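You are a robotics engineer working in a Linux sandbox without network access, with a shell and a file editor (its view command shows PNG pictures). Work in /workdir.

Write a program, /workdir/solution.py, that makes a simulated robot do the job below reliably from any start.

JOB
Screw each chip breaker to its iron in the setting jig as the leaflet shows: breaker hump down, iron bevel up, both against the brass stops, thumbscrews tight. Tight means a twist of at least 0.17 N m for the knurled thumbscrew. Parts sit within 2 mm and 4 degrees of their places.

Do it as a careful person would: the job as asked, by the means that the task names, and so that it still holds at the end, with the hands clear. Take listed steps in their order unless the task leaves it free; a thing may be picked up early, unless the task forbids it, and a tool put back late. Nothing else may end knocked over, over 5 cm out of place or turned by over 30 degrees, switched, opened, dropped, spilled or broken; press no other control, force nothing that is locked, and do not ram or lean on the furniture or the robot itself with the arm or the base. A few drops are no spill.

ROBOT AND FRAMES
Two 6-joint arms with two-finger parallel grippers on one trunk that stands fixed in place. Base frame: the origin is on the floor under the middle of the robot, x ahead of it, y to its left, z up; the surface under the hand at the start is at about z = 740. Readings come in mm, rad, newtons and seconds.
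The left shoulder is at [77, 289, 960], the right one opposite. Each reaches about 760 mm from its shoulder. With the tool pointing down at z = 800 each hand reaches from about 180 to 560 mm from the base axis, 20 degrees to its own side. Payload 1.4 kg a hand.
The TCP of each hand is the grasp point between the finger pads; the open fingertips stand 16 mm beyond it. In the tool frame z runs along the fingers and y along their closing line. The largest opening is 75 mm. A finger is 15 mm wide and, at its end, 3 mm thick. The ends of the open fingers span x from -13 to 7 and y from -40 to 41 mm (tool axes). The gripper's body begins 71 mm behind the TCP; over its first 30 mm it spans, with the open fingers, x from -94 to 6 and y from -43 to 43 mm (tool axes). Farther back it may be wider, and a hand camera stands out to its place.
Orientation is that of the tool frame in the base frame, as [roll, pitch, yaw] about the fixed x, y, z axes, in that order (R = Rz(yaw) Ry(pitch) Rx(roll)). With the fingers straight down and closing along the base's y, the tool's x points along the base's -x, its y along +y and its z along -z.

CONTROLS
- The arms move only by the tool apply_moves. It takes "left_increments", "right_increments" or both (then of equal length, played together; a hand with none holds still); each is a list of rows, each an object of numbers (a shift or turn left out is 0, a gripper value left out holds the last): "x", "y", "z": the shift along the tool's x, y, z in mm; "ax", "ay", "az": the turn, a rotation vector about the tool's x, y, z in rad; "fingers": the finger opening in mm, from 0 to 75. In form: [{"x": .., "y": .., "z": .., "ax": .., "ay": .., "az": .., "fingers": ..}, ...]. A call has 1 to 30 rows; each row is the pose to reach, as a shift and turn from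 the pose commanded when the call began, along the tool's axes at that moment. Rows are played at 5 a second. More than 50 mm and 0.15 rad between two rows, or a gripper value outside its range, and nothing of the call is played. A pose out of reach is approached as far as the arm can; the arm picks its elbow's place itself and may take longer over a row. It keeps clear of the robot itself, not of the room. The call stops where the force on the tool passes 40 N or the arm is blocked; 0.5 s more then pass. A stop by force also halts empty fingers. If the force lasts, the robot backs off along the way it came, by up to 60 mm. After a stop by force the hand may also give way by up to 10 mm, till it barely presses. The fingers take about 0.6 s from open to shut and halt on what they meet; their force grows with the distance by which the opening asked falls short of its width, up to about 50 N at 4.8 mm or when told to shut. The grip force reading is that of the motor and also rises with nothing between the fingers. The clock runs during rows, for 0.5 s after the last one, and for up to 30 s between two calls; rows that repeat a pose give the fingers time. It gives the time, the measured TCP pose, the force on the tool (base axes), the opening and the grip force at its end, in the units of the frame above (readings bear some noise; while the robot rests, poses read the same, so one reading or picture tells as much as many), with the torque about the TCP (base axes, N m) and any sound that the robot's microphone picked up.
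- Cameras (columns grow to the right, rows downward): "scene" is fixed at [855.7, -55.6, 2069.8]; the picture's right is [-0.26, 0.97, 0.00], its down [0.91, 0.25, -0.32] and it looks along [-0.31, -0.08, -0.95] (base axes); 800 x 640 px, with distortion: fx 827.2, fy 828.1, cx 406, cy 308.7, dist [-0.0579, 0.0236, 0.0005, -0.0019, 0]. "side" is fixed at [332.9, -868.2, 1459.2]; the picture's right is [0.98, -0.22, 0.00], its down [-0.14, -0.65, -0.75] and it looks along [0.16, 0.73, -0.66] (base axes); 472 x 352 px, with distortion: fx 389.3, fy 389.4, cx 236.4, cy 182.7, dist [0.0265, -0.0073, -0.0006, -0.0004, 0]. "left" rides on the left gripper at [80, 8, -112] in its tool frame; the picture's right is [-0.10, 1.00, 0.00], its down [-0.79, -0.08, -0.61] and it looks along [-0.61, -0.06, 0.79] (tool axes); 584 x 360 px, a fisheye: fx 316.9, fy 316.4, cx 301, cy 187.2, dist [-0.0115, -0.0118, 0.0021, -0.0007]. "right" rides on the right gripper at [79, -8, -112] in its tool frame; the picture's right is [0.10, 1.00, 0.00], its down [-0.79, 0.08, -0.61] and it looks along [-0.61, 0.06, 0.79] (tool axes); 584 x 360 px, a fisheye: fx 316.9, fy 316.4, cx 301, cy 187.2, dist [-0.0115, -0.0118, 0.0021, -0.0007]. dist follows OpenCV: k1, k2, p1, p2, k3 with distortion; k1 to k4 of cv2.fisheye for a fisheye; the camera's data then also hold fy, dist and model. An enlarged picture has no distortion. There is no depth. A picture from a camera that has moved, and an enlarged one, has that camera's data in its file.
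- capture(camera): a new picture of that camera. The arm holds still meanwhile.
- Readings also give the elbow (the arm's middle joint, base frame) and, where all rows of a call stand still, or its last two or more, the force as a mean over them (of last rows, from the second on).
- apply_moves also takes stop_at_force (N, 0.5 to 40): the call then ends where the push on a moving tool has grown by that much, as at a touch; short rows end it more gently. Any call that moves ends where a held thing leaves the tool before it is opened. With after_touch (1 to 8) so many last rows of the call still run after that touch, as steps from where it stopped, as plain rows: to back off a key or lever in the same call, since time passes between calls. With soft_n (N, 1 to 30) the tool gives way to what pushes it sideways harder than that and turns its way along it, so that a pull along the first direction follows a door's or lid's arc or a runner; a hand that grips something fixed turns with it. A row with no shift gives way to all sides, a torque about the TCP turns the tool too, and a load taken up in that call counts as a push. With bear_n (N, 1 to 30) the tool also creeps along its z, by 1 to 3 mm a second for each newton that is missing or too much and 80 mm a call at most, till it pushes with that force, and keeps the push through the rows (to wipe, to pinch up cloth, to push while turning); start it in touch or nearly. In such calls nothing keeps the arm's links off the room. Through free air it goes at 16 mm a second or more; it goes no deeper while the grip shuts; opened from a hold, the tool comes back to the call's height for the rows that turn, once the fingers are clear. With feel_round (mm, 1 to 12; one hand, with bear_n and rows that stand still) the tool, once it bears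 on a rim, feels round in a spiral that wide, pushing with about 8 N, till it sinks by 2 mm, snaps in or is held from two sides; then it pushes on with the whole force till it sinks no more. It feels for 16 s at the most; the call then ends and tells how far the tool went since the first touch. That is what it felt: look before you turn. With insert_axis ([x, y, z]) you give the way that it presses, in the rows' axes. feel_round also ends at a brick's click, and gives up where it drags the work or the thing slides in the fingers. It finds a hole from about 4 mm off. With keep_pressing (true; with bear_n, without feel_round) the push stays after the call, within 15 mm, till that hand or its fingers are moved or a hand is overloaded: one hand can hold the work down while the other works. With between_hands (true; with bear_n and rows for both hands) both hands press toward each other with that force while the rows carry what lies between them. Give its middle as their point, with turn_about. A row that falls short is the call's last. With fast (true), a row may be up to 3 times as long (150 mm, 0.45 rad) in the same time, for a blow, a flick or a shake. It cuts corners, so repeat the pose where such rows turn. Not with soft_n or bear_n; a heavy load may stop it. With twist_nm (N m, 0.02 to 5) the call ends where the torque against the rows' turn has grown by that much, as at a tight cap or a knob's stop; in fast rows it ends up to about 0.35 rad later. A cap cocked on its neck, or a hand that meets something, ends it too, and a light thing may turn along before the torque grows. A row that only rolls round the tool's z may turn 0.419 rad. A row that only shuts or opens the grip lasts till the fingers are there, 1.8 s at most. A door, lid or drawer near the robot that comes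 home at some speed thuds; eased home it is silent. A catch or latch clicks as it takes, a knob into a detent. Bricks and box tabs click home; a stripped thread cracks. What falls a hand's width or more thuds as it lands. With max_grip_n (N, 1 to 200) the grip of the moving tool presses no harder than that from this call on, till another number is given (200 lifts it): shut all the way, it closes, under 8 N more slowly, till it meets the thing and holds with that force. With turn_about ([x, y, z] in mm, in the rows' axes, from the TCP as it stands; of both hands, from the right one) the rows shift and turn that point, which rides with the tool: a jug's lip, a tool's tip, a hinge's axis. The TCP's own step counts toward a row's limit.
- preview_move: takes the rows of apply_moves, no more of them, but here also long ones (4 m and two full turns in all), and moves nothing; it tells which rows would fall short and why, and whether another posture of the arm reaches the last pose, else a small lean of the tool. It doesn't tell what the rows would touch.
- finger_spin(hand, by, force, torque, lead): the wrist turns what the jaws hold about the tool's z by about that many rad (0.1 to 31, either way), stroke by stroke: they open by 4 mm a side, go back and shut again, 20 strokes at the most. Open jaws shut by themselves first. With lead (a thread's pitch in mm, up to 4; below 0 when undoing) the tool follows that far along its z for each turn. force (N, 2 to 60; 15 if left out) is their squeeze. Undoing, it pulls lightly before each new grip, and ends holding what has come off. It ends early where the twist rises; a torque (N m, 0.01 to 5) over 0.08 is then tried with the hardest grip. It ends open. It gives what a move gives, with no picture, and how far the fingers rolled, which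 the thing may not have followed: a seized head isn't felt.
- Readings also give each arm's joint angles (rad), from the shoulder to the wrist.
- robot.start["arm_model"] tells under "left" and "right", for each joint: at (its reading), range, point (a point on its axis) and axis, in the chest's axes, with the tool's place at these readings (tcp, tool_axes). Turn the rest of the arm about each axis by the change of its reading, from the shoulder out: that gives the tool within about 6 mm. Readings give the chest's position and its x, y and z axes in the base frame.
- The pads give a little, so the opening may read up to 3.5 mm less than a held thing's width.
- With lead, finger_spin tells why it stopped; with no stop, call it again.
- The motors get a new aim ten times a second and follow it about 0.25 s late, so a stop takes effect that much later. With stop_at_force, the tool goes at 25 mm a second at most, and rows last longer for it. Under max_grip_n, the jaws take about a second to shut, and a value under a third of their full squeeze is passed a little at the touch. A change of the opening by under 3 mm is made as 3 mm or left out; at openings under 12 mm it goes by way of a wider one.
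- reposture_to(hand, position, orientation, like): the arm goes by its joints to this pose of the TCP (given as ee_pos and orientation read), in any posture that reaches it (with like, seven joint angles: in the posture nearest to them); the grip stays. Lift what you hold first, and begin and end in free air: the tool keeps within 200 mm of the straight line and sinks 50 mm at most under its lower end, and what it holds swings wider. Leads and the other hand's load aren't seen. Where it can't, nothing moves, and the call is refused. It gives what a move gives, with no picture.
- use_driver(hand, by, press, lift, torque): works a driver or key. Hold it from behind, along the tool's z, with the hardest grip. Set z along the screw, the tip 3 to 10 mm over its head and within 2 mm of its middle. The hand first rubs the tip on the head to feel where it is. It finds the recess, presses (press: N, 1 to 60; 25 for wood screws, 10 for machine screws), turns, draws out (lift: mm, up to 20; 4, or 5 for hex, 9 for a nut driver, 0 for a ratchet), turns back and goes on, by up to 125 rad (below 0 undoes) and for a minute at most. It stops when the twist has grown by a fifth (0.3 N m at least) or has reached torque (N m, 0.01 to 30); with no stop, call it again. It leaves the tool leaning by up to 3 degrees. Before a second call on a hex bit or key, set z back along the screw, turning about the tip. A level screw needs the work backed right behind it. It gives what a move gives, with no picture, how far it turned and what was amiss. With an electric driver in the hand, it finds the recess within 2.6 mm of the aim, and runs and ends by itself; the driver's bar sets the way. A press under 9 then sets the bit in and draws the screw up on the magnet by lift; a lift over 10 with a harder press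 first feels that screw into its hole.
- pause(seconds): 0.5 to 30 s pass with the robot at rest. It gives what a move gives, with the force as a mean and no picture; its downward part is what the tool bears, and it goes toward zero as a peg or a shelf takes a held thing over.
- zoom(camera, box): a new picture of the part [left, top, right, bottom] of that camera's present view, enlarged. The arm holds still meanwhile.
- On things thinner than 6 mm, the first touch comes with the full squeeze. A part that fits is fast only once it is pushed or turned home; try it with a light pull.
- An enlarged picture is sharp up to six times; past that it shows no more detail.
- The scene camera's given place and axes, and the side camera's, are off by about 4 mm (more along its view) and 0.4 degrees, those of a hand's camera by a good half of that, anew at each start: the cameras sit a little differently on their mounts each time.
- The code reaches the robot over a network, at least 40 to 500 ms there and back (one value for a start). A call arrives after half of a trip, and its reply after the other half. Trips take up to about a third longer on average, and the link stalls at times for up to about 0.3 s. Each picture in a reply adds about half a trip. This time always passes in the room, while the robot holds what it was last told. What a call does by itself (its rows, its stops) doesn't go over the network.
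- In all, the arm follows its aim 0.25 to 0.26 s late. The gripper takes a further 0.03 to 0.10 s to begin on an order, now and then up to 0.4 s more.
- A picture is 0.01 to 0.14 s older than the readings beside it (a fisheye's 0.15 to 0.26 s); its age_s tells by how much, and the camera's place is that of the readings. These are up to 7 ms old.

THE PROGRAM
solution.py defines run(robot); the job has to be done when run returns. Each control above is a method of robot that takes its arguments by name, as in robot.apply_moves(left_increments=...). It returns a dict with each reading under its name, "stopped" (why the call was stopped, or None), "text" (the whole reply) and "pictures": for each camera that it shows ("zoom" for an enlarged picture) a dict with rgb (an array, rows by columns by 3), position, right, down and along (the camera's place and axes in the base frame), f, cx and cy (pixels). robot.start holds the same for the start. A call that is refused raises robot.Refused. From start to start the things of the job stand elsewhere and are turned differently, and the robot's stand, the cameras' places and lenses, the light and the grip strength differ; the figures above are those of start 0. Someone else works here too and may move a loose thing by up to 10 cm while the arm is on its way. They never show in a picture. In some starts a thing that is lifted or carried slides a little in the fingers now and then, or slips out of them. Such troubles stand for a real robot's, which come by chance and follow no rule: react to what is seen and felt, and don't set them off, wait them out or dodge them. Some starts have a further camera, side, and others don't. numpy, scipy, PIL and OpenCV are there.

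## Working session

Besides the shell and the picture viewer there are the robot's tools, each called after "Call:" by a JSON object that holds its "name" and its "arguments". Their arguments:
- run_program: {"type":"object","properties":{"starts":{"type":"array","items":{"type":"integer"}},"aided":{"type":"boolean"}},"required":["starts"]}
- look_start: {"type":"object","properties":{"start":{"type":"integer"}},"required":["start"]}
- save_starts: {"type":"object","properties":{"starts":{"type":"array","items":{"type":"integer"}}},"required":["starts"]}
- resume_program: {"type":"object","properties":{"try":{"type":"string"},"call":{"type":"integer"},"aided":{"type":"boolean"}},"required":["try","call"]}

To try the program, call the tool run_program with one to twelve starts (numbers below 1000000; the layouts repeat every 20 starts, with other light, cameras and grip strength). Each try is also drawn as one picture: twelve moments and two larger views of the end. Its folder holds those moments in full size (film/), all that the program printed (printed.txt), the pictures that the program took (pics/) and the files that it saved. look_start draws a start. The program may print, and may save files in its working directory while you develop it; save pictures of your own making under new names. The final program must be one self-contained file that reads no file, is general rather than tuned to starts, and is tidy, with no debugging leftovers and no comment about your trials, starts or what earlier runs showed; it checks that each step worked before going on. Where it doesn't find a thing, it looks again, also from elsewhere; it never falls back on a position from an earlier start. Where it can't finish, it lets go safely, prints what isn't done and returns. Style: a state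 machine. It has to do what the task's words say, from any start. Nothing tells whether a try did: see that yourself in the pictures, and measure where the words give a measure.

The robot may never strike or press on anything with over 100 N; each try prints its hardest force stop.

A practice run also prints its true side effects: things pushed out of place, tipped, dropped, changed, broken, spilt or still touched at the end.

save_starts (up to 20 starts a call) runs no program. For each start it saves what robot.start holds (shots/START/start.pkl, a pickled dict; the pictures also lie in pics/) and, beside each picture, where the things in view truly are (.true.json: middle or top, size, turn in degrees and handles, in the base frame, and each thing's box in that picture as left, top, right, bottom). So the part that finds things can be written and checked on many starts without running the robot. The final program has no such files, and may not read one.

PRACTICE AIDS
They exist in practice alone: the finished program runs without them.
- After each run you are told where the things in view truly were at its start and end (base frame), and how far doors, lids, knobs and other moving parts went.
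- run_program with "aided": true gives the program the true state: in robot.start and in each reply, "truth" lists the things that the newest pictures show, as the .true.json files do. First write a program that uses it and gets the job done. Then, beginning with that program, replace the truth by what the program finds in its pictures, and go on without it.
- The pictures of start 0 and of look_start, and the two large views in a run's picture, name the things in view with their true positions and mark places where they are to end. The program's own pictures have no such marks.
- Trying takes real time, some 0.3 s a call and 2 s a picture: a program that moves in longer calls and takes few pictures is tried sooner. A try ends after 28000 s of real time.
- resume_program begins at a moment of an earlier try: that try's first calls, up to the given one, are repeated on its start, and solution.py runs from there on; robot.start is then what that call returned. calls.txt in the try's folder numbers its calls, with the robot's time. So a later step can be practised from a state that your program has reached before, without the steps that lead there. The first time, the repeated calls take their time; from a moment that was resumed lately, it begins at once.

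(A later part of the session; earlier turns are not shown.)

```bash
cd /workdir; cat src/a_geometry.py src/b_vision.py
```

```text
"""Screws each chip breaker to its plane iron in the setting jig.

Lengths are in mm and angles in rad. The work is planned in the station's frame: its origin
lies on the table under the middle bay's brass stop, x runs along the bays toward the stops
and z up. The arms' readings are some degrees off, so every hand picture is matched to a model
of the jig and racks, and a filter learns from that where each hand truly is.
"""
from collections import namedtuple
from functools import cached_property
from itertools import product

import cv2
import numpy as np
from scipy.spatial import ConvexHull
from scipy.spatial.transform import Rotation

DEG = np.pi / 180
X, Y, Z = np.eye(3)
TABLE_HEIGHT = 740.0


class Trouble(Exception):
    """A step didn't work out as it was meant to."""


# ---------------------------------------------------------------------------------- poses

def turn(vector):
    vector = np.asarray(vector, float)
    return Rotation.from_rotvec(vector.reshape(-1, 3)).as_matrix().reshape(vector.shape + (3,))


def turn_about(axis, angle):
    return turn(np.multiply.outer(angle, axis))


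def turn_vector(rotation):
    return Rotation.from_matrix(rotation).as_rotvec()


def pose(rotation=np.eye(3), position=(0, 0, 0)):
    rotation, position = np.asarray(rotation), np.asarray(position)
    result = np.zeros(np.broadcast_shapes(rotation.shape[:-2], position.shape[:-1]) + (4, 4))
    result[..., :3, :3], result[..., :3, 3], result[..., 3, 3] = rotation, position, 1
    return result


def shift(x=0.0, y=0.0, z=0.0):
    return pose(position=np.stack(np.broadcast_arrays(x, y, z), -1))


def inverse(place):
    return np.linalg.inv(place)


def carry(place, points):
    """Points of a body's own frame, in the frame that its place is given in."""
    points = np.asarray(points, float)
    if place.ndim == 2:
        return points @ place[:3, :3].T + place[:3, 3]
    return points @ place[:, :3, :3].transpose(0, 2, 1) + place[:, None, :3, 3]


def moved(place, change):
    """The place shifted by change[:3] and turned about itself by change[3:], in outer axes."""
    return pose(turn(change[..., 3:]) @ place[..., :3, :3], place[..., :3, 3] + change[..., :3])


def change_between(first, second):
    return np.r_[second[:3, 3] - first[:3, 3], turn_vector(second[:3, :3] @ first[:3, :3].T)]


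def apart(first, second):
    """The distance and the angle between two places."""
    change = change_between(first, second)
    return np.linalg.norm(change[:3]), np.linalg.norm(change[3:])


def unit(vectors):
    return vectors / (np.linalg.norm(vectors, axis=-1, keepdims=True) + 1e-12)


def dot(first, second):
    return (first * second).sum(-1)


def spread_of(across, up, tilt, spin):
    """The covariance of a place that is known to within so many mm and degrees."""
    return np.diag([across, across, up, tilt * DEG, tilt * DEG, spin * DEG]) ** 2


def grid_of(*values):
    """Every combination of some lists of values, as one flat array for each list."""
    return [each.ravel() for each in np.meshgrid(*values, indexing="ij")]


def hand_axes(yaw=0.0, lean=0.0):
    """Tool axes with the fingers down: at yaw 0 the camera is on the -x side of them.

    Lean points the fingers away from the camera's side.
    """
    return turn_about(Z, yaw) @ np.diag([-1.0, 1.0, -1.0]) @ turn_about(Y, -np.asarray(lean))


# --------------------------------------------------------------------------------- solids

TABLE, PALE, DARK, BRASS, RAIL, OTHER = range(6)
Prism = namedtuple("Prism", "corners planes edges stuff")
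Edges = namedtuple("Edges", "points along rising")


def prism(outline, axis, low, high, stuff=OTHER):
    """A convex outline drawn out along an axis."""
    outline = np.array(outline, float)
    n = len(outline)
    corners = np.concatenate([np.insert(outline, axis, end, 1) for end in (low, high)])
    faces = [(0, 1, 2), (n, n + 1, n + 2)] + [(i, (i + 1) % n, i + n) for i in range(n)]
    planes = []
    for a, b, c in corners[np.array(faces)]:
        normal = unit(np.cross(b - a, c - a))
        normal *= np.sign(normal @ (a - corners.mean(0)))
        planes.append(np.r_[normal, normal @ a])
    edges = []
    for i in range(n):
        j = (i + 1) % n
        edges += [(i, j, 0, 2 + i), (i + n, j + n, 1, 2 + i), (j, j + n, 2 + i, 2 + j)]
    return Prism(corners, np.array(planes), edges, stuff)


def box(x0, x1, y0, y1, z0, z1, stuff=OTHER):
    return prism([(x0, y0), (x1, y0), (x1, y1), (x0, y1)], 2, z0, z1, stuff)


def spaced(start, end, step, margin=0.75):
    """Points along a line, leaving its two ends out."""
    length = np.linalg.norm(end - start)
    count = max(1, int((length - 2 * margin) / step))
    run = margin + (np.arange(count) + 0.5) / count * (length - 2 * margin)
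    return start + np.outer(run / length, end - start)


class Body:
    """Some convex prisms that make up one rigid thing."""

    def __init__(self, prisms):
        self.prisms = prisms
        most = max(len(each.planes) for each in prisms)
        self.planes = np.tile(np.float32([0, 0, 0, 1e6]), (most, len(prisms), 1))
        for index, each in enumerate(prisms):
            self.planes[:len(each.planes), index] = each.planes
        self.stuff = np.array([each.stuff for each in prisms] + [TABLE])

    def hit(self, origin, rays):
        """How many ray lengths away each ray first meets a prism, and which one (-1: none)."""
        rays = np.float32(rays)
        enter = np.zeros((len(rays), len(self.prisms)), np.float32)
        leave = enter + np.inf
        for planes in self.planes:
            rate = rays @ planes[:, :3].T + np.float32(1e-9)
            when = np.float32(planes[:, 3] - planes[:, :3] @ origin) / rate
            enter = np.where(rate < 0, np.maximum(enter, when), enter)
            leave = np.where(rate > 0, np.minimum(leave, when), leave)
        enter[enter >= leave] = np.inf
        distance = enter.min(1)
        return distance, np.where(np.isfinite(distance), enter.argmin(1), -1)

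    def room(self, points):
        """A lower bound of each point's distance from the body."""
        flat = np.float32(points).reshape(-1, 3)
        outside = np.full((len(flat), len(self.prisms)), -np.inf, np.float32)
        for planes in self.planes:
            outside = np.maximum(outside, flat @ planes[:, :3].T - planes[:, 3])
        return outside.min(1).reshape(np.shape(points)[:-1])

    def edge_points(self, step):
        """Points on all edges, with direction, both faces' normals and their prism's number."""
        rows = []
        for index, each in enumerate(self.prisms):
            for i, j, a, b in each.edges:
                start, end = each.corners[i], each.corners[j]
                rest = np.r_[unit(end - start), each.planes[a, :3], each.planes[b, :3], index]
                rows += [np.r_[point, rest] for point in spaced(start, end, step)]
        rows = np.array(rows)
        return (*np.split(rows[:, :12], 4, 1), rows[:, 12].astype(int))


class Relief:
    """The heights of all that stands on the table, a millimetre apart."""

    CORNER, SIZE = np.array([-420, -500]), (520, 1000)

    def __init__(self, heights):
        self.heights, self.widened = heights, {0: heights}

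    def cells(self, points):
        cells = np.int32(points[..., :2] - self.CORNER + 0.5)
        return cells[..., 0].clip(0, self.SIZE[0] - 1), cells[..., 1].clip(0, self.SIZE[1] - 1)

    def at(self, points, reach=0):
        """The greatest height within reach of each point; with a reach below 0, the least."""
        if reach not in self.widened:
            disc = cv2.getStructuringElement(cv2.MORPH_ELLIPSE, (2 * abs(reach) + 1,) * 2)
            self.widened[reach] = (cv2.dilate if reach > 0 else cv2.erode)(self.heights, disc)
        return self.widened[reach][self.cells(points)]

    def with_points(self, points):
        heights = self.heights.copy()
        np.maximum.at(heights, self.cells(points), points[:, 2])
        return Relief(heights)


# -------------------------------------------------------------------------------- station

Bay = namedtuple("Bay", "name y width iron_length setback tail_post")
BAYS = (Bay("narrow", 80.0, 41.0, 160.0, 1.0, -159.6),
        Bay("medium", 0.0, 51.0, 172.0, 1.5, -171.3),
        Bay("wide", -88.0, 57.0, 182.0, 2.0, -180.9))
JIG_TOP, BAR_TOP, POST_TOP, RAIL_TOP, HOLDER_TOP = 11.9, 23.5, 34.1, 16.0, 13.75
HOLDER_HOLES = np.array([(-270.3, y, 7.4) for y in (47.0, -5.0, -57.0)])
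TABLE_EDGE_X, NEIGHBOURS_Y, NEIGHBOURS_TOP = -348, 410, 140


def bay_prisms(bay):
    y, half, tail = bay.y, bay.width / 2, bay.tail_post
    prisms = []
    for bar, post in ((-26.15, -20.2), (-98.2, -94.2)):
        prisms.append(box(bar - 3.9, bar + 3.9, y - half, y + half, JIG_TOP, BAR_TOP, DARK))
        for side in (1, -1):
            outline = ((0.55, JIG_TOP), (7.9, JIG_TOP), (7.9, POST_TOP), (3.45, POST_TOP),
                       (0.55, 27.3))
            prisms.append(prism([(y + side * (half + out), z) for out, z in outline], 0,
                                post - 5.9, post + 5.9, DARK))
    prisms.append(box(-136.1, -118.9, y - half + 8.1, y + half - 8.1, JIG_TOP, 26.1, DARK))
    prisms.append(prism([(tail, JIG_TOP), (tail - 9.8, JIG_TOP), (tail - 9.8, POST_TOP),
                         (tail - 2.9, POST_TOP), (tail, 30.4)], 1, y - 11.9, y + 11.9, DARK))
    prisms.append(box(0, 12.5, y - half, y + half, JIG_TOP, 26.5, BRASS))
    prisms.append(prism([(bay.setback - 1, 26.5), (12.5, 26.5), (12.5, POST_TOP),
                         (bay.setback + 3.1, POST_TOP)], 1, y - half, y + half, BRASS))
    return prisms


def station_body():
    prisms = [box(-219.6, 22.2, -139.5, 129.3, 0, JIG_TOP, PALE),
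              box(-286.2, -254.3, -80.0, 69.9, 0, HOLDER_TOP, DARK)]
    for bay in BAYS:
        prisms += bay_prisms(bay)
    for low, high, rails in ((193.1, 281.8, (205.0, 269.9)), (-321.1, -202.8, (-314.7, -214.9))):
        prisms.append(box(-250.2, 18.3, low, high, 0, 6.5, DARK))
        prisms += [box(-249.9, 19.2, y - 3.75, y + 3.75, 6.5, RAIL_TOP, RAIL) for y in rails]
    return Body(prisms)


def station_relief():
    heights = np.zeros(Relief.SIZE, np.float32)
    heights[:, NEIGHBOURS_Y - Relief.CORNER[1]:] = NEIGHBOURS_TOP
    for each in sorted(STATION.prisms, key=lambda each: each.corners[:, 2].max()):
        outline = np.int32(np.round(each.corners[:, :2] - Relief.CORNER))[:, ::-1].copy()
        cv2.fillConvexPoly(heights, cv2.convexHull(outline), each.corners[:, 2].max())
    for row, column in np.round(HOLDER_HOLES[:, :2] - Relief.CORNER).astype(int).tolist():
        cv2.circle(heights, (column, row), 4, HOLDER_HOLES[0, 2], -1)
    return Relief(heights)


STATION = station_body()
STATION_RELIEF = station_relief()
STATION_EDGES = STATION.edge_points(2.5)
LEAFLET = Body([prism([(25, 0), (260, 0), (260, 270), (120, 270)], 1, -340, 260)])


# ----------------------------------------------------------------------------------- hand

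FINGERTIP = 16.0
FINGER_OUTLINE = np.array([(7, 22, -58), (7, 16, -40), (7, 8, -20), (7, 4.5, 0), (7, 3, 16),
                           (-5, 3, 16), (-20, 4.5, 0), (-38, 8, -20), (-60, 16, -42),
                           (-103, 22, -57)])
HAND_CORNERS = np.array([*product((6, -48, -100), (-55, 0, 55), (-60, -90)),
                         *product((7,), (-35, 35), (16, -10, -35)), (-35, -35, -20), (-35, 35, -20),
                         *product((78, 104), (-20, 20), (-112, -138)),
                         *product((-90, 0), (-45, 45), (-150, -200)), (30, 0, -120), (55, 0, -120)])
DECK = Body([box(-400, 168, -430, 430, 0, 862)])


def hand_points(narrow, wide):
    """Points on the gripper and its camera, in tool axes, for all openings between two."""
    outline = np.concatenate([np.linspace(a, b, 4, endpoint=False)
                              for a, b in zip(FINGER_OUTLINE[:-1], FINGER_OUTLINE[1:])])
    layers = [outline * (1, 0, 1) + narrow / 2 * Y, outline + wide / 2 * Y]
    finger = np.concatenate(layers + [sum(layers) / 2])
    return np.concatenate([finger, finger * (1, -1, 1), HAND_CORNERS])


def hand_body(opening):
    """A generous shell of the gripper, in tool axes: what it may hide from its camera."""
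    prisms = [box(-110, 10, -60, 60, -140, -66), box(-110, 12, -110, 110, -140, -71)]
    inner = opening / 2 - 3
    for side in (1, -1):
        outline = ((0, 20), (9, 20), (18, -10), (45, -60), (45, -80), (0, -80))
        prisms.append(prism([(side * (inner + y), z) for y, z in outline], 0, -18, 11))
        prisms.append(prism([(11, 20), (-10, 20), (-55, -35), (-100, -55), (-100, -80), (11, -80)],
                            1, side * inner, side * (inner + 12)))
    return Body(prisms)


# --------------------------------------------------------------------------------- vision

Fit = namedtuple("Fit", "change information matched share")
Sight = namedtuple("Sight", "view channel edges placing")


def camera_place(picture):
    axes = np.array([picture["right"], picture["down"], picture["along"]]).T
    return pose(Rotation.from_matrix(axes).as_matrix(), picture["position"])


def lens_pixels(lens, points):
    """Where points, given in the camera's axes, lie in its picture."""
    x, y, z = np.moveaxis(points, -1, 0)
    k = lens.get("dist")
    if lens.get("model") == "fisheye":
        radius = np.hypot(x, y) + 1e-12
        angle = np.arctan2(radius, z)
        scale = angle * np.polyval([k[3], k[2], k[1], k[0], 1], angle ** 2) / radius
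        x, y = x * scale, y * scale
    else:
        x, y = x / np.maximum(z, 1e-3), y / np.maximum(z, 1e-3)
        if k is not None:
            square = np.minimum(x * x + y * y, 1.0)
            scale = np.polyval([k[4], k[1], k[0], 1], square)
            x, y = (x * scale + 2 * k[2] * x * y + k[3] * (square + 2 * x * x),
                    y * scale + 2 * k[3] * x * y + k[2] * (square + 2 * y * y))
    return np.stack([lens["f"] * x + lens["cx"], lens.get("fy", lens["f"]) * y + lens["cy"]], -1)


def sample(image, pixels):
    pixels = np.float32(np.clip(pixels, -5e3, 5e3))
    return cv2.remap(image, pixels[..., 0], pixels[..., 1], cv2.INTER_LINEAR,
                     borderMode=cv2.BORDER_REPLICATE)


def blurred(image, sigma):
    return cv2.GaussianBlur(image, (0, 0), sigma)


class View:
    """A picture, its camera's place in the station's frame and the things that hide others."""

    def __init__(self, picture, place, hand=None, things=(), wood=None):
        self.lens, self.place, self.hand, self.things, self.wood = picture, place, hand, things, wood
        self.rgb = blurred(np.float32(picture["rgb"]), 0.7)
        self.size = np.array(self.rgb.shape[1::-1])
        self.brightness = self.rgb.mean(2)

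    @cached_property
    def steel(self):
        """Above 0 on steel and below it on wood and brass."""
        return 1.5 * (self.rgb[..., 2] * self.wood[0] / self.wood[2] / 1.35 - self.rgb[..., 0])

    @cached_property
    def brass(self):
        """About 50 on brass, however it is lit, and about 0 or less on all else."""
        red, green, blue = np.moveaxis(np.log((self.rgb + 4) / (self.wood + 4)), -1, 0)
        red = np.where(self.rgb[..., 0] > 245, np.maximum(red, green), red)
        return 300 * (green - 0.6 * red - 0.4 * blue)

    def wood_colour(self):
        """The table's colour round the jig, as this camera gives it."""
        points = level_grid((-330, 20), (-200, 190), 0.5, 8.0).reshape(-1, 3)
        points = points[self.shows(points) & (STATION.room(points) > 4)]
        if len(points) < 20:
            raise Trouble("the table round the jig isn't in view")
        return np.median(sample(self.rgb, self.pixels(points)[None])[0], 0)

    def pixels(self, points):
        return lens_pixels(self.lens, carry(inverse(self.place), points))

    def ray(self, pixel):
        point = Z.copy()
        for _ in range(25):
            point[:2] += (pixel - lens_pixels(self.lens, point)) / self.lens["f"]
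        return unit(self.place[:3, :3] @ point)

    def box_round(self, point, radius):
        """The part of the picture to enlarge for what lies within a radius of a point."""
        half = radius * self.lens["f"] / np.linalg.norm(point - self.place[:3, 3])
        half = np.clip(half * self.size / self.size[1], self.size / 12, self.size / 2.2)
        middle = np.clip(self.pixels(point), half, self.size - half)
        return [int(each) for each in (*(middle - half), *(middle + half))]

    def frames(self, points, border=6):
        pixels = self.pixels(points)
        return ((pixels > border) & (pixels < self.size - border)).all(-1)

    def clear(self, points, but=None, beyond=False):
        """Which points no hand or part hides; with beyond, none may lie behind them either."""
        eye = self.place[:3, 3]
        bodies = [(thing.body, thing.place) for thing in self.things
                  if thing is not but and thing.place is not None]
        bodies += [(self.hand[0], self.place @ self.hand[1])] if self.hand else []
        result = np.ones(len(points), bool)
        for body, place in bodies:
            distance, _ = body.hit(carry(inverse(place), eye), (points - eye) @ place[:3, :3])
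            result &= np.isinf(distance) if beyond else distance > 0.998
        return result

    def shows(self, points, but=None):
        eye = self.place[:3, 3]
        return (self.frames(points) & self.clear(points, but)
                & (STATION.hit(eye, points - eye)[0] > 0.998))

    def plan(self, image, grid):
        """The picture's values at a grid of points, as if seen from above."""
        return sample(image, self.pixels(grid))


def level_grid(x_range, y_range, height, step):
    x, y = np.meshgrid(np.arange(*x_range, step), np.arange(*y_range, step), indexing="ij")
    return np.stack([x, y, np.full(x.shape, height)], -1)


def station_edges(view):
    """The station's outlines where dark wood meets pale wood in this view."""
    points, along, first, second, owner = STATION_EDGES
    eye = view.place[:3, 3]
    rays = points - eye
    keep = (((dot(first, rays) < 0) != (dot(second, rays) < 0)) & view.frames(points)
            & np.isin(STATION.stuff[owner], (DARK, RAIL)))
    points, along, rays, owner = points[keep], along[keep], rays[keep], owner[keep]
    outward = unit(np.cross(along, rays))
    outward *= np.sign(dot(outward, (first + second)[keep]))[:, None]
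    distance = np.linalg.norm(rays, axis=1)
    aside = outward * distance[:, None] * 3 / view.lens["f"]
    reached, grazed = STATION.hit(eye, rays + outward * 0.05)
    behind = STATION.stuff[STATION.hit(eye, rays + aside)[1]]
    dark = STATION.stuff[owner] == DARK
    keep = ((reached > 1 - 0.6 / distance) & (STATION.hit(eye, rays - aside)[1] == owner)
            & (STATION.stuff[grazed] == behind)
            & np.where(dark, np.isin(behind, (TABLE, PALE, RAIL)), behind == DARK)
            & view.clear(points + aside, beyond=True) & view.clear(points - aside))
    return Edges(points[keep], along[keep], np.where(dark[:, None], outward, -outward)[keep])


def edge_pixels(sight, change):
    """The edge points in the picture, with the directions along and up each edge."""
    place, lens, edges = sight.placing(change), sight.view.lens, sight.edges
    pixels = lens_pixels(lens, carry(place, edges.points))
    along = unit(lens_pixels(lens, carry(place, edges.points + 0.1 * edges.along)) - pixels)
    rising = lens_pixels(lens, carry(place, edges.points + 0.1 * edges.rising)) - pixels
    across = along[:, ::-1] * (-1, 1)
    return pixels, along, across * np.sign(dot(across, rising))[:, None]


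def pixel_slopes(sight, change):
    """How each edge point moves in the picture with each of the six numbers of a change."""
    steps = np.diag([1e-2] * 3 + [1e-4] * 3)
    pixels = [lens_pixels(sight.view.lens, carry(sight.placing(change + step), sight.edges.points))
              for step in np.r_[np.zeros((1, 6)), steps]]
    return np.stack([(pixels[i + 1] - pixels[0]) / steps[i, i] for i in range(6)], -1)


def step_height(difference):
    """A plain channel's steps count with their sign, steps in colour by their size."""
    return difference if difference.ndim == 2 else np.linalg.norm(difference, axis=-1)


def edge_offsets(sight, change, reach):
    """For each edge point: how far off the picture's edge lies, its strength and direction."""
    pixels, along, across = edge_pixels(sight, change)
    run = np.arange(-reach - 2, reach + 2.1, 0.5)
    line = pixels[:, None] + across[:, None] * run[:, None]
    profile = sum(sample(sight.channel, line + k * along[:, None]) for k in (-1, 0, 1)) / 3
    rise = step_height(np.roll(profile, -2, 1) - np.roll(profile, 2, 1))
    peaks = (rise >= np.roll(rise, 1, 1)) & (rise >= np.roll(rise, -1, 1)) & (abs(run) <= reach)
    best = np.where(peaks, rise * np.exp(-0.5 * (run / reach) ** 2), -1).argmax(1)
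    best, rows = np.clip(best, 2, len(run) - 3), np.arange(len(pixels))
    before, top, after = (rise[rows, best + k] for k in (-2, 0, 2))
    offset = run[best] + np.clip((before - after) / (2 * (before - 2 * top + after) - 1e-9), -1, 1)
    return offset, np.where(peaks[rows, best], top, 0), across


def fit_edges(sights_at, spread, reaches, change=np.zeros(6)):
    """The likeliest change of a place, given its spread and the edges seen in some views."""
    stiffness, information, matched, share = np.linalg.inv(spread), np.zeros((6, 6)), 0, 0.0
    for reach in reaches:
        sights = [sight for sight in sights_at(change) if len(sight.edges.points) > 3]
        if not sights:
            return Fit(change, information * 0, 0, 0.0)
        offsets, strengths, slopes = [], [], []
        for sight in sights:
            offset, strength, across = edge_offsets(sight, change, reach)
            offsets.append(offset)
            strengths.append(strength)
            slopes.append(np.einsum("ni,nij->nj", across, pixel_slopes(sight, change)))
        offsets, strengths, slopes = map(np.concatenate, (offsets, strengths, slopes))
        trust, step = np.clip((strengths - 3) / 6, 0, 1), np.zeros(6)
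        for width in (reach, reach / 2, reach / 4, reach / 4):
            weight = trust / (1 + ((offsets - slopes @ step) / width) ** 2)
            information = slopes.T @ (slopes * weight[:, None])
            step = np.linalg.solve(information + stiffness,
                                   slopes.T @ (weight * offsets) - stiffness @ change)
        change = change + step
        matched = int(((abs(offsets - slopes @ step) < 0.8) & (strengths > 4)).sum())
        share = matched / len(offsets)
    return Fit(change, information, matched, share)


def likely_changes(sight, spread, count):
    """Some different changes, drawn from the spread, that lay the edges near the picture's."""
    few = np.linspace(0, len(sight.edges.points) - 1, 160).astype(int)
    sight = sight._replace(edges=Edges(*(each[few] for each in sight.edges)))
    pixels, _, across = edge_pixels(sight, np.zeros(6))
    slopes = pixel_slopes(sight, np.zeros(6))
    root = np.linalg.cholesky(spread)
    sway = np.linalg.svd(np.einsum("ni,nij->nj", across, slopes) @ root)[1] / np.sqrt(len(few))
    tries = int(np.clip(np.prod(np.maximum(2.5 * sway, 1)), 50, 25000))
    changes = 1.2 * np.random.default_rng(0).normal(size=(tries, 6)) @ root.T
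    soft = blurred(sight.channel, np.clip(sway[0] / 7, 1.5, 3.0))
    places = pixels + (changes @ slopes.reshape(-1, 6).T).reshape(tries, -1, 2)
    rise = step_height(sample(soft, places + 1.5 * across) - sample(soft, places - 1.5 * across))
    picked = []
    for index in np.argsort(-np.clip(rise, -20, 20).mean(1))[:200]:
        if all(np.abs(places[index] - places[other]).mean() > 3 for other in picked):
            picked.append(index)
    return changes[picked[:count]]


def search_edges(sights_at, spread, count=3):
    """Like fit_edges, for a place that may lie many pixels off."""
    sight = max(sights_at(np.zeros(6)), key=lambda each: len(each.edges.points))
    starts = [np.zeros(6)]
    if len(sight.edges.points) > 10:
        starts += list(likely_changes(sight, spread, count))
    stiffness = np.linalg.inv(spread)
    best = max((fit_edges(sights_at, spread, (6, 4, 3), start) for start in starts),
               key=lambda fit: fit.matched - fit.change @ stiffness @ fit.change)
    return fit_edges(sights_at, spread, (3, 2), best.change)


def match_station(view, pivot, spread, count=3):
    """Corrects the view's place, about the pivot, by the station's edges in its picture."""
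    mount = inverse(pivot) @ view.place

    def sights_at(change):
        view.place = moved(pivot, change) @ mount
        return [Sight(view, view.brightness, station_edges(view),
                      lambda each: inverse(moved(pivot, each) @ mount))]

    fit = search_edges(sights_at, spread, count) if count else fit_edges(sights_at, spread, (4, 3, 2))
    view.place = moved(pivot, fit.change) @ mount
    return fit


def station_pattern(step, half):
    """The station from above, about its middle: -1 for dark wood, 1 for the pale wood round it."""
    grid = level_grid((-half, half + 1), (-half, half + 1), 200.0, step) + STATION_MIDDLE * (1, 1, 0)
    eye = STATION_MIDDLE + 1e5 * Z
    stuff = STATION.stuff[STATION.hit(eye, grid.reshape(-1, 3) - eye)[1]].reshape(grid.shape[:2])
    return np.float32(stuff != DARK) - blurred(np.float32(stuff != DARK), 10 / step)


STATION_MIDDLE = np.array([-130.0, -20.0, 18.0])


def station_guesses(picture, count=3):
    """The likeliest places of the station in the base frame, from a picture of the whole table."""
    step, half = 4.0, 340
    view = View(picture, camera_place(picture))
    grid = level_grid((-150, 1150), (-850, 850), TABLE_HEIGHT + STATION_MIDDLE[2], step)
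    light = np.log(view.plan(blurred(view.brightness, 1.0), grid) + 10)
    detail = np.clip(light - blurred(light, 10 / step), -0.4, 0.4)
    pattern, found = station_pattern(step, half), []
    middle = len(pattern) // 2
    for degrees in range(-180, 180, 2):
        turned = cv2.warpAffine(pattern, cv2.getRotationMatrix2D((middle, middle), degrees, 1),
                                pattern.shape)
        _, score, _, (column, row) = cv2.minMaxLoc(cv2.matchTemplate(detail, turned, cv2.TM_CCORR))
        found.append((score, pose(turn_about(Z, degrees * DEG), grid[row + middle, column + middle])
                      @ pose(position=-STATION_MIDDLE)))
    return [place for _, place in sorted(found, key=lambda each: -each[0])[:count]]
```

```bash
cd /workdir; cat src/c_things.py src/d_arm.py
```

```text
# ---------------------------------------------------------------------- plates and screws

Sighting = namedtuple("Sighting", "place rating")
LOOSE = spread_of(1.5, 1.5, 1.5, 1.5)


def joined(parts):
    return Edges(*(np.concatenate(each) for each in zip(*parts)))


def chosen(edges, keep):
    return Edges(*(each[keep] for each in edges))


def rim(corners, step=2.0):
    """Edge points along a level line of corners that has its thing on the left."""
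    parts = []
    for start, end in zip(corners[:-1], corners[1:]):
        points = spaced(np.array(start, float), np.array(end, float), step, 1.0)
        along = np.tile(unit(np.subtract(end, start)), (len(points), 1))
        parts.append(Edges(points, along, np.cross(Z, along)))
    return joined(parts)


def arc(middle, radius, first=0.0, last=2 * np.pi, step=1.5):
    """Edge points on a level circle, rising outward."""
    angles = np.linspace(first, last, int((last - first) * radius / step) + 2)[1:-1]
    outward = np.stack([np.cos(angles), np.sin(angles), 0 * angles], -1)
    return Edges(middle + radius * outward, np.cross(Z, outward), outward)


def gripping(yaw, lean, depth):
    """The hand with the middle of its fingertips so far past the origin."""
    return pose(hand_axes(yaw, lean)) @ shift(x=-1.0, z=depth - FINGERTIP)


class Thing:
    """A loose part of the job. Its place is None while it isn't known.

    Its holds are places of the hand in its own frame, a row for each way to hold it.
    """

    place, seated = None, False

    def visible(self, view, place, edges):
        points, rising = carry(place, edges.points), edges.rising @ place[:3, :3].T
        points = points + 0.4 * unit(view.place[:3, 3] - points)
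        return chosen(edges, view.shows(points, self) & view.clear(points - 1.5 * rising, self))

    def measure(self, view, start, spread):
        """The thing's place by its edges, where the start is known to within a spread."""
        def sights_at(change):
            return [Sight(view, channel, self.visible(view, moved(start, change), edges),
                          lambda each: inverse(view.place) @ moved(start, each))
                    for channel, edges in self.outlines(view, moved(start, change))]

        fit = search_edges(sights_at, spread + LOOSE)
        ray = np.r_[start[:3, 3] - view.place[:3, 3], 0, 0, 0] * self.SIZE_DOUBT
        noise = (np.linalg.inv(fit.information / 9 + np.linalg.inv(100 * LOOSE))
                 + np.outer(ray, ray) + spread_of(0.3, 0.3, 0.3, 0.3))
        weights = np.linalg.solve(spread + noise, fit.change)
        change = spread @ weights if fit.change @ weights < 25 else fit.change
        return Sighting(moved(start, change), fit.share * min(1, fit.matched / 30))


class Plate(Thing):
    """A breaker or an iron. Its frame lies in the middle of its top face, x toward its edge."""

    THICKNESS, HOLE_BACK, SIZE_DOUBT, GRIP_FORCE = 3.0, 75.0, 0.005, 200

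    def __init__(self, bay, is_iron):
        self.bay, self.is_iron, self.width, self.opening = bay, is_iron, bay.width, bay.width + 14
        self.name = f"{bay.name} {'iron' if is_iron else 'chip breaker'}"
        self.front, half = (bay.iron_length if is_iron else 118.0) / 2, bay.width / 2
        front, (taper, inset) = self.front, (24, 10) if is_iron else (16, 8)
        side = [(-front, half - inset), (taper - front, half), (front, half)]
        self.body = Body([prism(side + [(x, -y) for x, y in side[::-1]], 2, -self.THICKNESS, 0)])
        self.corners = self.body.prisms[0].corners
        self.seat = shift(bay.setback * is_iron - front - 0.4, bay.y,
                          BAR_TOP + self.THICKNESS * (1 + is_iron))

        flat = side[:2] + [(front - (6 if is_iron else 20), half)]
        rims = [rim([(x, y, 0) for x, y in flat[::-1]] + [(x, -y, 0) for x, y in flat])]
        if is_iron:
            back, mouth, gap = 36.25 - front, front - 34.0, 5.25
            rims += [arc((back, 0, 0), gap, np.pi / 2, 3 * np.pi / 2),
                     arc((mouth, 0, 0), 8.0, -2.3, 2.3),
                     rim([(back, gap, 0), (mouth - 6, gap, 0)]),
                     rim([(mouth - 6, -gap, 0), (back, -gap, 0)])]
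        else:
            back, mouth, gap = front - self.HOLE_BACK, front - self.HOLE_BACK, 4.0
            rims.append(arc((back, 0, 0), gap))
        ends = ((front, -self.THICKNESS), (front - 6, 0)) if is_iron else ((front, 0),)
        self.rims = [joined(rims + [rim([(x, -half, z), (x, half, z)])]) for x, z in ends]

        def face(step):
            points = level_grid((-front, front), (-half, half), 0.0, step).reshape(-1, 3)
            x, y, _ = points.T
            return points[(self.body.room(points) < 0.1) & (np.hypot(x - x.clip(back, mouth), y) > gap)]

        self.skin, self.dots = face(0.7), face(2.9)

        along, yaw, lean, depth = grid_of(
            np.arange(-36, 37, 4), (0, np.pi), np.array([-20, -10, 0, 10, 20, 28, 35, 42]) * DEG,
            (8.0, 5.5, 2.7))
        keep = (abs(along) < front - 24) & ((depth > 3) | (abs(lean) < 0.2))
        depth = np.where(depth > 3, depth, depth - 6 * abs(np.sin(lean)))
        self.holds = (shift(along, 0, -depth) @ gripping(yaw, lean, 0))[keep, None]
        self.hold_costs = ((along / 30) ** 2 + 2 * (lean - 12 * DEG) ** 2
                           + np.interp(depth, (2.7, 5.5, 8), (3, 0.5, 0)))[keep]

    def outlines(self, view, place):
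        eye = carry(inverse(place), view.place[:3, 3])
        bevel_hidden = self.is_iron and eye[2] < (self.front - 6 - eye[0]) / 2
        return [(view.steel, self.rims[int(bevel_hidden)])]

    def resting(self, place, ground):
        """Where the plate comes to lie when it is let down at a place."""
        level = pose(turn_about(Z, np.arctan2(place[1, 0], place[0, 0])), place[:3, 3] * (1, 1, 0))
        hump = np.maximum(3 - abs(self.dots[:, 0] - self.front + 10) / 3, 0) * (not self.is_iron)
        under = self.dots + np.outer(ground.at(carry(level, self.dots), -2) + hump, Z)
        planes = ConvexHull(np.r_[under, [-100 * Z]]).equations
        planes = planes[planes[:, 2] > 0.3]
        plane = planes[np.argmin(-planes[:, 3] / planes[:, 2])]
        return level @ pose(turn(np.cross(Z, plane[:3])), (self.THICKNESS - plane[3] / plane[2]) * Z)

    def guesses(self, view, ground):
        """Places where the view shows steel of about the plate's shape."""
        step, height, middle = 2.0, 19.0, int(self.front / 2) + 7
        grid = level_grid((-450, 120), (-500, 500), height, step)
        points = grid.reshape(-1, 3)
        seen = view.frames(points) & (points[:, 0] > TABLE_EDGE_X) & (points[:, 0] < 60)
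        seen[seen] = view.clear(points[seen], self)
        steel = np.float32(np.clip(view.plan(view.steel, grid) / 15, -1, 1) * seen.reshape(len(grid), -1))
        inside = np.zeros((2 * middle + 1,) * 2, np.float32)
        inside[tuple(np.int32(np.round(self.skin[:, :2] / step + middle)).T)] = 1
        around = cv2.dilate(inside, np.ones((5, 5))) - inside
        pattern, found = inside / inside.sum() - around / around.sum(), []
        for degrees in range(0, 360, 3):
            turned = cv2.warpAffine(pattern, cv2.getRotationMatrix2D((middle, middle), degrees, 1),
                                    pattern.shape)
            _, score, _, (column, row) = cv2.minMaxLoc(cv2.matchTemplate(steel, turned, cv2.TM_CCORR))
            found.append((score, pose(turn_about(Z, degrees * DEG), grid[row + middle, column + middle])))
        places, eye = [], view.place[:3, 3]
        for score, place in sorted(found, key=lambda each: -each[0]):
            if score > 0.8 and all(np.dot(apart(place, other), (1, 60)) > 25 for other in places):
                places.append(place)
        for place in places[:3]:
            ray = place[:3, 3] - eye
            rise = self.resting(place, ground)[2, 3] - height
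            yield self.resting(pose(position=ray * rise / ray[2]) @ place, ground)

    def sighting(self, view, ground, near=None):
        """The best match of the lying plate in a view: near a place, or else anywhere."""
        guesses = self.guesses(view, ground) if near is None else [self.resting(near, ground)]
        best = Sighting(None, 0.0)
        for guess in guesses:
            place, rating = self.measure(view, guess, spread_of(3, 0.3, 0.3, 2))
            rating -= max(0, abs(place[2, 3] - self.resting(place, ground)[2, 3]) - 4) / 15
            best = max(best, Sighting(place, rating), key=lambda each: each.rating)
        return best

    def lies_firmly(self, places, ground):
        """Lets level places down on the station; tells which are then borne all round."""
        points = carry(places, self.dots)
        tops = ground.at(points, 4).max(1)
        borne = abs(STATION_RELIEF.at(points) - tops[:, None]) < 0.3
        quarters = [(borne & (self.dots[:, :2] * signs > 7).all(1)).any(1)
                    for signs in product((1, -1), (1, -1))]
        places[:, 2, 3] = tops + self.THICKNESS
        return np.all(quarters, 0) & (points[..., 0].min(1) > TABLE_EDGE_X - 30)

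    def rests(self, ground):
        """Raised places where the plate may be laid down for a new hold."""
        found = []
        for yaw in np.arange(8) * np.pi / 4:
            x, y = grid_of(np.arange(-270, -20, 15), np.arange(-280, 270, 15))
            places = shift(x, y) @ pose(turn_about(Z, yaw))
            for place in places[self.lies_firmly(places, ground) & (places[:, 2, 3] > JIG_TOP + 4)]:
                if place[2, 3] < 40 and all(np.dot(apart(place, other), (1, 60)) > 40 for other in found):
                    found.append(place)
        return found


class Screw(Thing):
    """A thumbscrew. Its frame lies in the middle of its head, z pointing away from the shank."""

    RADIUS, HALF_HEAD, SHANK_RADIUS, TIP, SIZE_DOUBT, GRIP_FORCE = 11.2, 5.0, 3.9, 12.3, 0.02, 30
    PITCH, TURNS, TIGHT_HEIGHT = 1.0, 3.0, 35.0
    TILTS = np.array([0, 45, 90, 180]) * DEG
    name, width, opening, bay, tight = "thumbscrew", 2 * RADIUS, 36.0, None, False

    def __init__(self):
        def rings(radius, heights):
            return np.concatenate([arc(z * Z, radius, step=0.7).points for z in heights])

        ends = (self.HALF_HEAD, -self.HALF_HEAD)
        self.body = Body([prism(arc(0 * Z, self.RADIUS + 0.6, step=6).points[:, :2], 2, *ends[::-1]),
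                          box(-4, 4, -4, 4, -self.TIP, -self.HALF_HEAD)])
        self.hulls = (rings(self.RADIUS, ends)[::4], rings(self.SHANK_RADIUS, (ends[1], -self.TIP))[::3])
        self.corners = np.concatenate(self.hulls)
        self.skin = np.concatenate([rings(self.RADIUS, np.arange(-5, 5, 0.7)),
                                    rings(self.SHANK_RADIUS, np.arange(-self.TIP, -5, 0.7))]
                                   + [rings(radius, ends) for radius in np.arange(0.5, 11, 0.7)])
        lean, depth = grid_of(np.arange(-135, 180, 7.5) * DEG, (5.0, 3.0, 1.5))
        self.holds = gripping(np.arange(36) * 10 * DEG, lean[:, None], depth[:, None])
        self.hold_costs = np.interp(depth, (1.5, 3, 5), (1, 0.3, 0))

    def outlines(self, view, place):
        """The screw's outline against what lies behind, and the rim between side and face."""
        eye = carry(inverse(place), view.place[:3, 3])
        outline, creases = [], []
        for radius, ends in ((self.RADIUS, (self.HALF_HEAD, -self.HALF_HEAD)),
                             (self.SHANK_RADIUS, (-self.HALF_HEAD, -self.TIP))):
            parts = []
            for z, facing in zip(ends, (1, -1)):
                circle = arc((0, 0, z), radius, step=1.0)
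                side_seen = dot(eye - circle.points, circle.rising) > 0
                face_seen = (eye[2] - z) * facing > 0
                inward = -circle.rising - facing * Z
                if radius == self.RADIUS or facing < 0:
                    parts.append(chosen(circle._replace(rising=inward), side_seen != face_seen))
                if radius == self.RADIUS and face_seen:
                    creases.append(chosen(circle, side_seen))
            if np.hypot(*eye[:2]) > 2 * radius:
                for angle in np.array([1, -1]) * np.arccos(radius / np.hypot(*eye[:2])):
                    outward = turn_about(Z, angle) @ unit(eye * (1, 1, 0))
                    points = spaced(*(radius * outward + z * Z for z in ends), 1.0)
                    parts.append(Edges(points, Z + 0 * points, 0 * points - outward))
            edges = joined(parts)
            if radius != self.RADIUS:
                edges = chosen(edges, self.body.hit(eye, edges.points - edges.rising - eye)[1] != 0)
            outline.append(edges)
        return [(view.brass, joined(outline))] + [(view.rgb, each) for each in creases]

    def attitudes(self, count):
        """The ways a screw lies: on its shank, its head's face, its rim, or rim and shank."""
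        azimuth, tilt = grid_of(np.arange(count) * 2 * np.pi / count, self.TILTS[1:3])
        return np.r_[turn_about(Y, self.TILTS[::3]), turn_about(Z, azimuth) @ turn_about(Y, tilt)]

    def resting_heights(self, places, ground):
        points = carry(places, self.corners)
        return places[..., 2, 3] + (ground.at(points, -3) - points[..., 2]).max(-1)

    def likeness(self, view, place, patch, centred=False):
        """The overlap of the screw's shape with a patch of brass, as a share of both."""
        rows, columns = np.nonzero(patch)
        corner, size = (columns.min() - 20, rows.min() - 20), (np.ptp(rows) + 40, np.ptp(columns) + 40)
        shape = np.zeros(size, np.uint8)
        for hull in self.hulls:
            points = carry(place, hull)
            points = points[view.shows(points + Z, self)]
            if len(points) > 2:
                pixels = np.int32(16 * (view.pixels(points) - corner))
                cv2.fillConvexPoly(shape, cv2.convexHull(pixels), 1, shift=4)
        cells = np.stack([rows - corner[1], columns - corner[0]], -1)
        if centred and shape.any():
            cells += np.int32(np.round(np.argwhere(shape).mean(0) - cells.mean(0)))
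        both = shape[tuple(cells.clip(0, np.subtract(size, 1)).T)].sum()
        return both / (shape.sum() + len(cells) - both)

    def patches(self, view, ground):
        """The patches of brass of about a screw's size, each with the spot it would lie at."""
        mask = cv2.morphologyEx(np.uint8(blurred(view.brass, 1.0) > 24), cv2.MORPH_OPEN, np.ones((3, 3)))
        count, labels, stats, middles = cv2.connectedComponentsWithStats(mask)
        eye = view.place[:3, 3]
        for label in range(1, count):
            ray = view.ray(middles[label])
            line = eye + np.outer((np.arange(55.0, 3, -1) - eye[2]) / min(ray[2], -0.1), ray)
            spot = line[np.argmax(line[:, 2] <= ground.at(line, -3) + 10)]
            area = stats[label, cv2.CC_STAT_AREA] * (np.linalg.norm(spot - eye) / view.lens["f"]) ** 2
            if (120 < area < 1200 and TABLE_EDGE_X < spot[0] < 60 and abs(spot[1]) < NEIGHBOURS_Y
                    and STATION.stuff[STATION.hit(eye, ray[None])[1][0]] != BRASS):
                yield labels == label, line, spot

    def sighting(self, view, ground, near=None):
        """The best match of the lying screw in a view: near a place, or else anywhere."""
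        best = Sighting(None, 0.0)
        others = [each.place[:3, 3] for each in view.things
                  if isinstance(each, Screw) and each is not self and each.place is not None]
        for patch, line, spot in self.patches(view, ground):
            if (any(np.linalg.norm(line - other, axis=1).min() < 12 for other in others)
                    or near is not None and np.linalg.norm(line - near[:3, 3], axis=1).min() > 12):
                continue
            guesses = []
            for attitude in self.attitudes(16):
                places = pose(attitude, line)
                guesses.append(places[np.argmax(line[:, 2] <= self.resting_heights(places, ground) + 0.5)])
            guesses.sort(key=lambda guess: -self.likeness(view, guess, patch, centred=True))
            for guess in guesses[:4] + ([] if near is None else [near]):
                tilt = 1 if abs(guess[2, 2]) > 0.99 else 3
                place, share = self.measure(view, guess, spread_of(2, 0.7, tilt, 8))
                rating = (share + 3 * self.likeness(view, place, patch)) / 4
                best = max(best, Sighting(place, rating), key=lambda each: each.rating)
        return best

    def rests(self, ground):
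        """Free places where the screw may be set down for a new hold."""
        spots = level_grid((-315, -235), (-180, 181), 0.0, 15.0).reshape(-1, 3)
        spots = spots[ground.at(spots, 28) < 1]
        found = [pose(position=hole + self.TIP * Z) for hole in HOLDER_HOLES
                 if ground.at(hole, 25) < HOLDER_TOP + 1]
        for spot in spots[np.linspace(0, len(spots) - 1, min(4, len(spots))).astype(int)]:
            places = pose(np.delete(self.attitudes(4), 1, 0), spot)
            places[:, 2, 3] = self.resting_heights(places, ground)
            found += list(places)
        return found

# ----------------------------------------------------------------------------------- arms

UPPER_ARM, FOREARM, SHOULDER_OUT, WRIST_LINK = 264.0, 252.3, 20.0, 73.8
WRIST_IN_TOOL = np.array([-44.0, 0.0, -166.5])
ERROR_SPREAD = np.r_[[0.05] * 6, [0.02] * 4, [15] * 3, [0.005] * 3, [3] * 3, [0.006] * 3]
LOCAL_SPREAD = np.r_[[1.0] * 3, [0.3 * DEG] * 3]
Posture = namedtuple("Posture", "joints margin points axes")


def posture(place, foot):
    """The joints that bring the tool to a place (base frame), and the room left to their ends."""
    tool_x, tool_y, tool_z = np.moveaxis(place[..., :3, :3], -1, 0)
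    wrist = place[..., :3, :3] @ WRIST_IN_TOOL + place[..., :3, 3] - foot
    out = unit(wrist * (1, 1, 0))
    side = np.cross(Z, out)
    pitch = np.arctan2(dot(tool_z, out), -tool_z[..., 2])
    swing = np.arcsin(np.clip(dot(tool_z, side), -1, 1))
    cos, sin = np.cos(pitch)[..., None], np.sin(pitch)[..., None]
    swing_axis = out * cos + Z * sin
    roll = np.arctan2(dot(swing_axis, tool_y), -dot(swing_axis, tool_x))
    knuckle = wrist - WRIST_LINK * (out * sin - Z * cos)
    ahead, up = dot(knuckle, out) - SHOULDER_OUT, knuckle[..., 2]
    span = np.hypot(ahead, up)
    elbow = np.arccos(np.clip((span ** 2 - UPPER_ARM ** 2 - FOREARM ** 2)
                              / (2 * UPPER_ARM * FOREARM), -1, 1))
    shoulder = np.arctan2(ahead, up) - np.arctan2(FOREARM * np.sin(elbow),
                                                  UPPER_ARM + FOREARM * np.cos(elbow))
    bend = np.pi - pitch - shoulder - elbow
    angles = [1.536 - abs(bend - 0.24), 2.059 - abs(roll), 2.7 - elbow, 1.5 - abs(swing)]
    margin = np.minimum(UPPER_ARM + FOREARM - span, 150 * np.min(angles, 0))
    root = SHOULDER_OUT * out
    middle = root + UPPER_ARM * (out * np.sin(shoulder)[..., None] + Z * np.cos(shoulder)[..., None])
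    heading = np.arctan2(out[..., 1], out[..., 0])
    return Posture(np.stack([heading, shoulder, elbow, bend, swing, roll], -1), margin,
                   foot + np.stack([0 * root, root, middle, knuckle, wrist, wrist], -2),
                   np.stack([Z + 0 * out, side, side, side, swing_axis, tool_z], -2))


def joint_slopes(place, stance):
    """How the tool shifts and turns with each joint."""
    lever = place[..., None, :3, 3] - stance.points
    return np.swapaxes(np.concatenate([np.cross(stance.axes, lever), stance.axes], -1), -1, -2)


def error_slopes(place, foot):
    """How the tool strays from its reading with joint offsets, sag, and the arm's two ends."""
    stance = posture(place, foot)
    joints = joint_slopes(place, stance)
    weight_at = place[..., :3, :3] @ (-44, 0, -100) + place[..., :3, 3]
    load = dot(np.cross(weight_at[..., None, :] - stance.points, -Z), stance.axes) / 300
    ends = np.zeros(place.shape[:-2] + (6, 12))
    ends[..., :3, 0:3] = ends[..., 3:, 3:6] = np.eye(3)
    ends[..., :3, 3:6] = np.cross((place[..., :3, 3] - foot)[..., None, :], np.eye(3))
    ends[..., :3, 6:9] = ends[..., 3:, 9:12] = place[..., :3, :3]
    return np.concatenate([joints, (joints * load[..., None, :])[..., 1:5], ends], -1)


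def split_yaw(rotation, near):
    """A tool's yaw, within half a turn of near, and the rest of its turn from pointing down."""
    yaw = np.arctan2(-rotation[1, 0] - rotation[0, 1], rotation[1, 1] - rotation[0, 0])
    yaw = near + (yaw - near + np.pi) % (2 * np.pi) - np.pi
    return yaw, turn_vector(hand_axes(yaw).T @ rotation)


class Arm:
    """One arm with its camera. Places are the true ones, in the station's frame."""

    def __init__(self, robot, name):
        start = robot.start
        self.robot, self.name = robot, name
        self.side = 1 if name == "left" else -1
        self.foot = np.add(start["chest position"],
                           np.multiply(start["arm_model"][name]["point"][0], (1, 1, 0)))
        self.station = np.eye(4)
        self.take(start)
        self.command = self.read
        self.mount = inverse(self.read) @ camera_place(start["pictures"][name])
        self.wood = None
        self.error = np.zeros(len(ERROR_SPREAD) + 6)
        self.doubt = np.diag(np.r_[ERROR_SPREAD, LOCAL_SPREAD] ** 2)
        self.learnt_at = posture(self.read, self.foot).joints

    def take(self, reply):
        """Notes the readings of a reply."""
        def reading(key):
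            return np.array(reply[f"{self.name}_{key}"], float)

        self.read = pose(Rotation.from_euler("xyz", reading("orientation")).as_matrix(),
                         reading("ee_pos"))
        self.opening = float(reading("grip_width"))
        self.force, self.torque = reading("force"), reading("wrist_torque")

    def kinship(self, read):
        """How much of the last picture's local error still holds at a reading."""
        gap = posture(read, self.foot).joints - self.learnt_at
        return np.exp(-np.linalg.norm(gap, axis=-1) / 0.8)

    def stray(self, read):
        return (error_slopes(read, self.foot) @ self.error[:-6]
                + self.kinship(read)[..., None] * self.error[-6:])

    @property
    def place(self):
        return inverse(self.station) @ moved(self.read, self.stray(self.read))

    def as_read(self, place, rounds=3):
        """What the arm reads when its tool is at a place."""
        read = true = self.station @ place
        for _ in range(rounds):
            read = moved(true, -self.stray(read))
        return read

    def leeway(self, read):
        """How far a reading is from the end of the arm's reach and from the robot's deck."""
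        deck = DECK.room(carry(read, HAND_CORNERS)).min(-1)
        return np.minimum(posture(read, self.foot).margin, 2 * deck)

    def margin(self, place):
        deck = DECK.room(carry(self.station @ place, HAND_CORNERS)).min(-1)
        return np.minimum(self.leeway(self.as_read(place, 1)), 2 * deck)

    def learn(self, view):
        """Finds the view's true place by the station's edges, and the arm's error by that."""
        keep = np.r_[np.ones(len(ERROR_SPREAD)), [self.kinship(self.read) * 0.98] * 6]
        error, doubt = self.error * keep, self.doubt * np.outer(keep, keep)
        doubt[-6:, -6:] += np.diag(LOCAL_SPREAD ** 2 * (1 - keep[-6:] ** 2))
        slopes = (np.kron(np.eye(2), self.station[:3, :3].T)
                  @ np.c_[error_slopes(self.read, self.foot), np.eye(6)])
        spread = slopes @ doubt @ slopes.T
        fit = match_station(view, self.place, spread + np.diag(LOCAL_SPREAD ** 2) / 2)
        if fit.matched >= 40 and fit.share >= 0.45:
            gain = doubt @ slopes.T @ np.linalg.inv(spread)
            left = np.linalg.inv(np.linalg.inv(spread) + fit.information)
            self.error = error + gain @ fit.change
            self.doubt = doubt - gain @ (spread - left) @ gain.T
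            self.learnt_at = posture(self.read, self.foot).joints
            seen = self.station @ view.place @ inverse(self.mount)
            self.error[-6:] += change_between(self.station @ self.place, seen)
            if self.wood is None:
                self.wood = view.wood = view.wood_colour()
            return True
        view.place = self.place @ self.mount
        return False

    def view(self, things, box=None):
        """A picture of the hand's camera, or of a part of what it sees."""
        if box is None:
            picture = self.robot.capture(camera=self.name)["pictures"][self.name]
        else:
            picture = self.robot.zoom(camera=self.name, box=box)["pictures"]["zoom"]
        mount = inverse(self.read) @ camera_place(picture)
        return View(picture, self.place @ mount, (hand_body(self.opening), inverse(mount)), things,
                    self.wood)

    def route(self, start, goal, pace):
        """Readings along the way between two, a row apart, with a soft start and end."""
        ends = (start, goal)
        (yaw, tilt), (end_yaw, end_tilt) = (
            split_yaw(end[:3, :3], posture(end, self.foot).joints[0]) for end in ends)
        step = goal[:3, 3] - start[:3, 3]
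        angle = np.hypot(end_yaw - yaw, np.linalg.norm(end_tilt - tilt))
        count = int(np.ceil(1.4 * max(np.linalg.norm(step) / pace, angle / 0.14, 1)))
        time = np.arange(1, count + 1) / count
        part = 0.4 * time + 0.3 * (1 - np.cos(np.pi * time))
        axes = hand_axes(yaw + part * (end_yaw - yaw)) @ turn(tilt + np.outer(part, end_tilt - tilt))
        line = start[:3, 3] + np.outer(part, step)
        inward = unit((self.foot - line) * (1, 1, 0)) * np.sin(np.pi * part)[:, None]
        needed = min(8, *(self.leeway(end) - 1 for end in ends))
        routes = [pose(axes, line + bulge * inward) for bulge in (0, 10, 20, 40, -20, -40, 70)
                  if abs(bulge) <= 3 * count]
        return max(routes, key=lambda route: min(self.leeway(route).min(), needed))

    def play(self, commands, fingers=None, **options):
        """Sends the tool through some commanded poses; tells why it was stopped, if so."""
        for first in range(0, len(commands), 30):
            rows = []
            for command in commands[first:first + 30]:
                step = change_between(np.eye(4), inverse(self.command) @ command)
                rows.append(dict(zip(("x", "y", "z", "ax", "ay", "az"), map(float, step))))
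                if fingers is not None:
                    rows[-1]["fingers"] = float(fingers)
            reply = self.robot.apply_moves(**{f"{self.name}_increments": rows}, **options)
            self.take(reply)
            strayed = np.dot(apart(self.read, command), (1, 100)) > 8 and "out of reach" in reply["text"]
            self.command = self.read if reply["stopped"] or strayed else command
            if reply["stopped"] or strayed:
                return reply["stopped"] or "out of reach"
        return None

    def follow(self, readings, fingers=None, **options):
        """Leads the tool through some readings, allowing for how far it trails its command."""
        commands = list(moved(readings, change_between(self.read, self.command)))
        return self.play(commands + commands[-1:] * 2, fingers, **options)

    def go_read(self, goal, fingers=None, pace=35.0):
        if self.leeway(goal) < 0:
            raise Trouble(f"the {self.name} arm can't reach that far")
        stopped = self.follow(self.route(self.read, goal, pace), fingers)
        if stopped:
            raise Trouble(f"the {self.name} arm didn't get there: {stopped}")

    def go(self, place, fingers=None, pace=35.0):
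        self.go_read(self.as_read(place), fingers, pace)

    def settle(self, place, within=0.7, tries=3):
        """Takes out what the soft joints leave between the tool and a place."""
        for _ in range(tries):
            miss = change_between(self.read, self.as_read(place))
            if np.linalg.norm(miss * (1, 1, 1, 80, 80, 80)) < within:
                break
            self.play([moved(self.command, 0.6 * miss)] * 2)

    def grip(self, opening, force=200):
        self.play([self.command] * 4, opening, max_grip_n=force)

    def raised(self, place, height):
        """A place lifted to a height, and drawn in as far as the arm's reach then asks."""
        inward = unit((carry(inverse(self.station), self.foot) - place[:3, 3]) * (1, 1, 0))
        places = pose(position=np.outer((0, 5, 10, 20, 30, 45, 60, -15, -30), inward)
                      + max(height - place[2, 3], 0) * Z) @ place
        return places[np.minimum(self.margin(places), 6).argmax()]

    @property
    def parking(self):
        """The reading at which the arm is out of the way and out of the scene camera's view."""
        return pose(hand_axes(45 * DEG * self.side), (240, 470 * self.side, 1000))
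```

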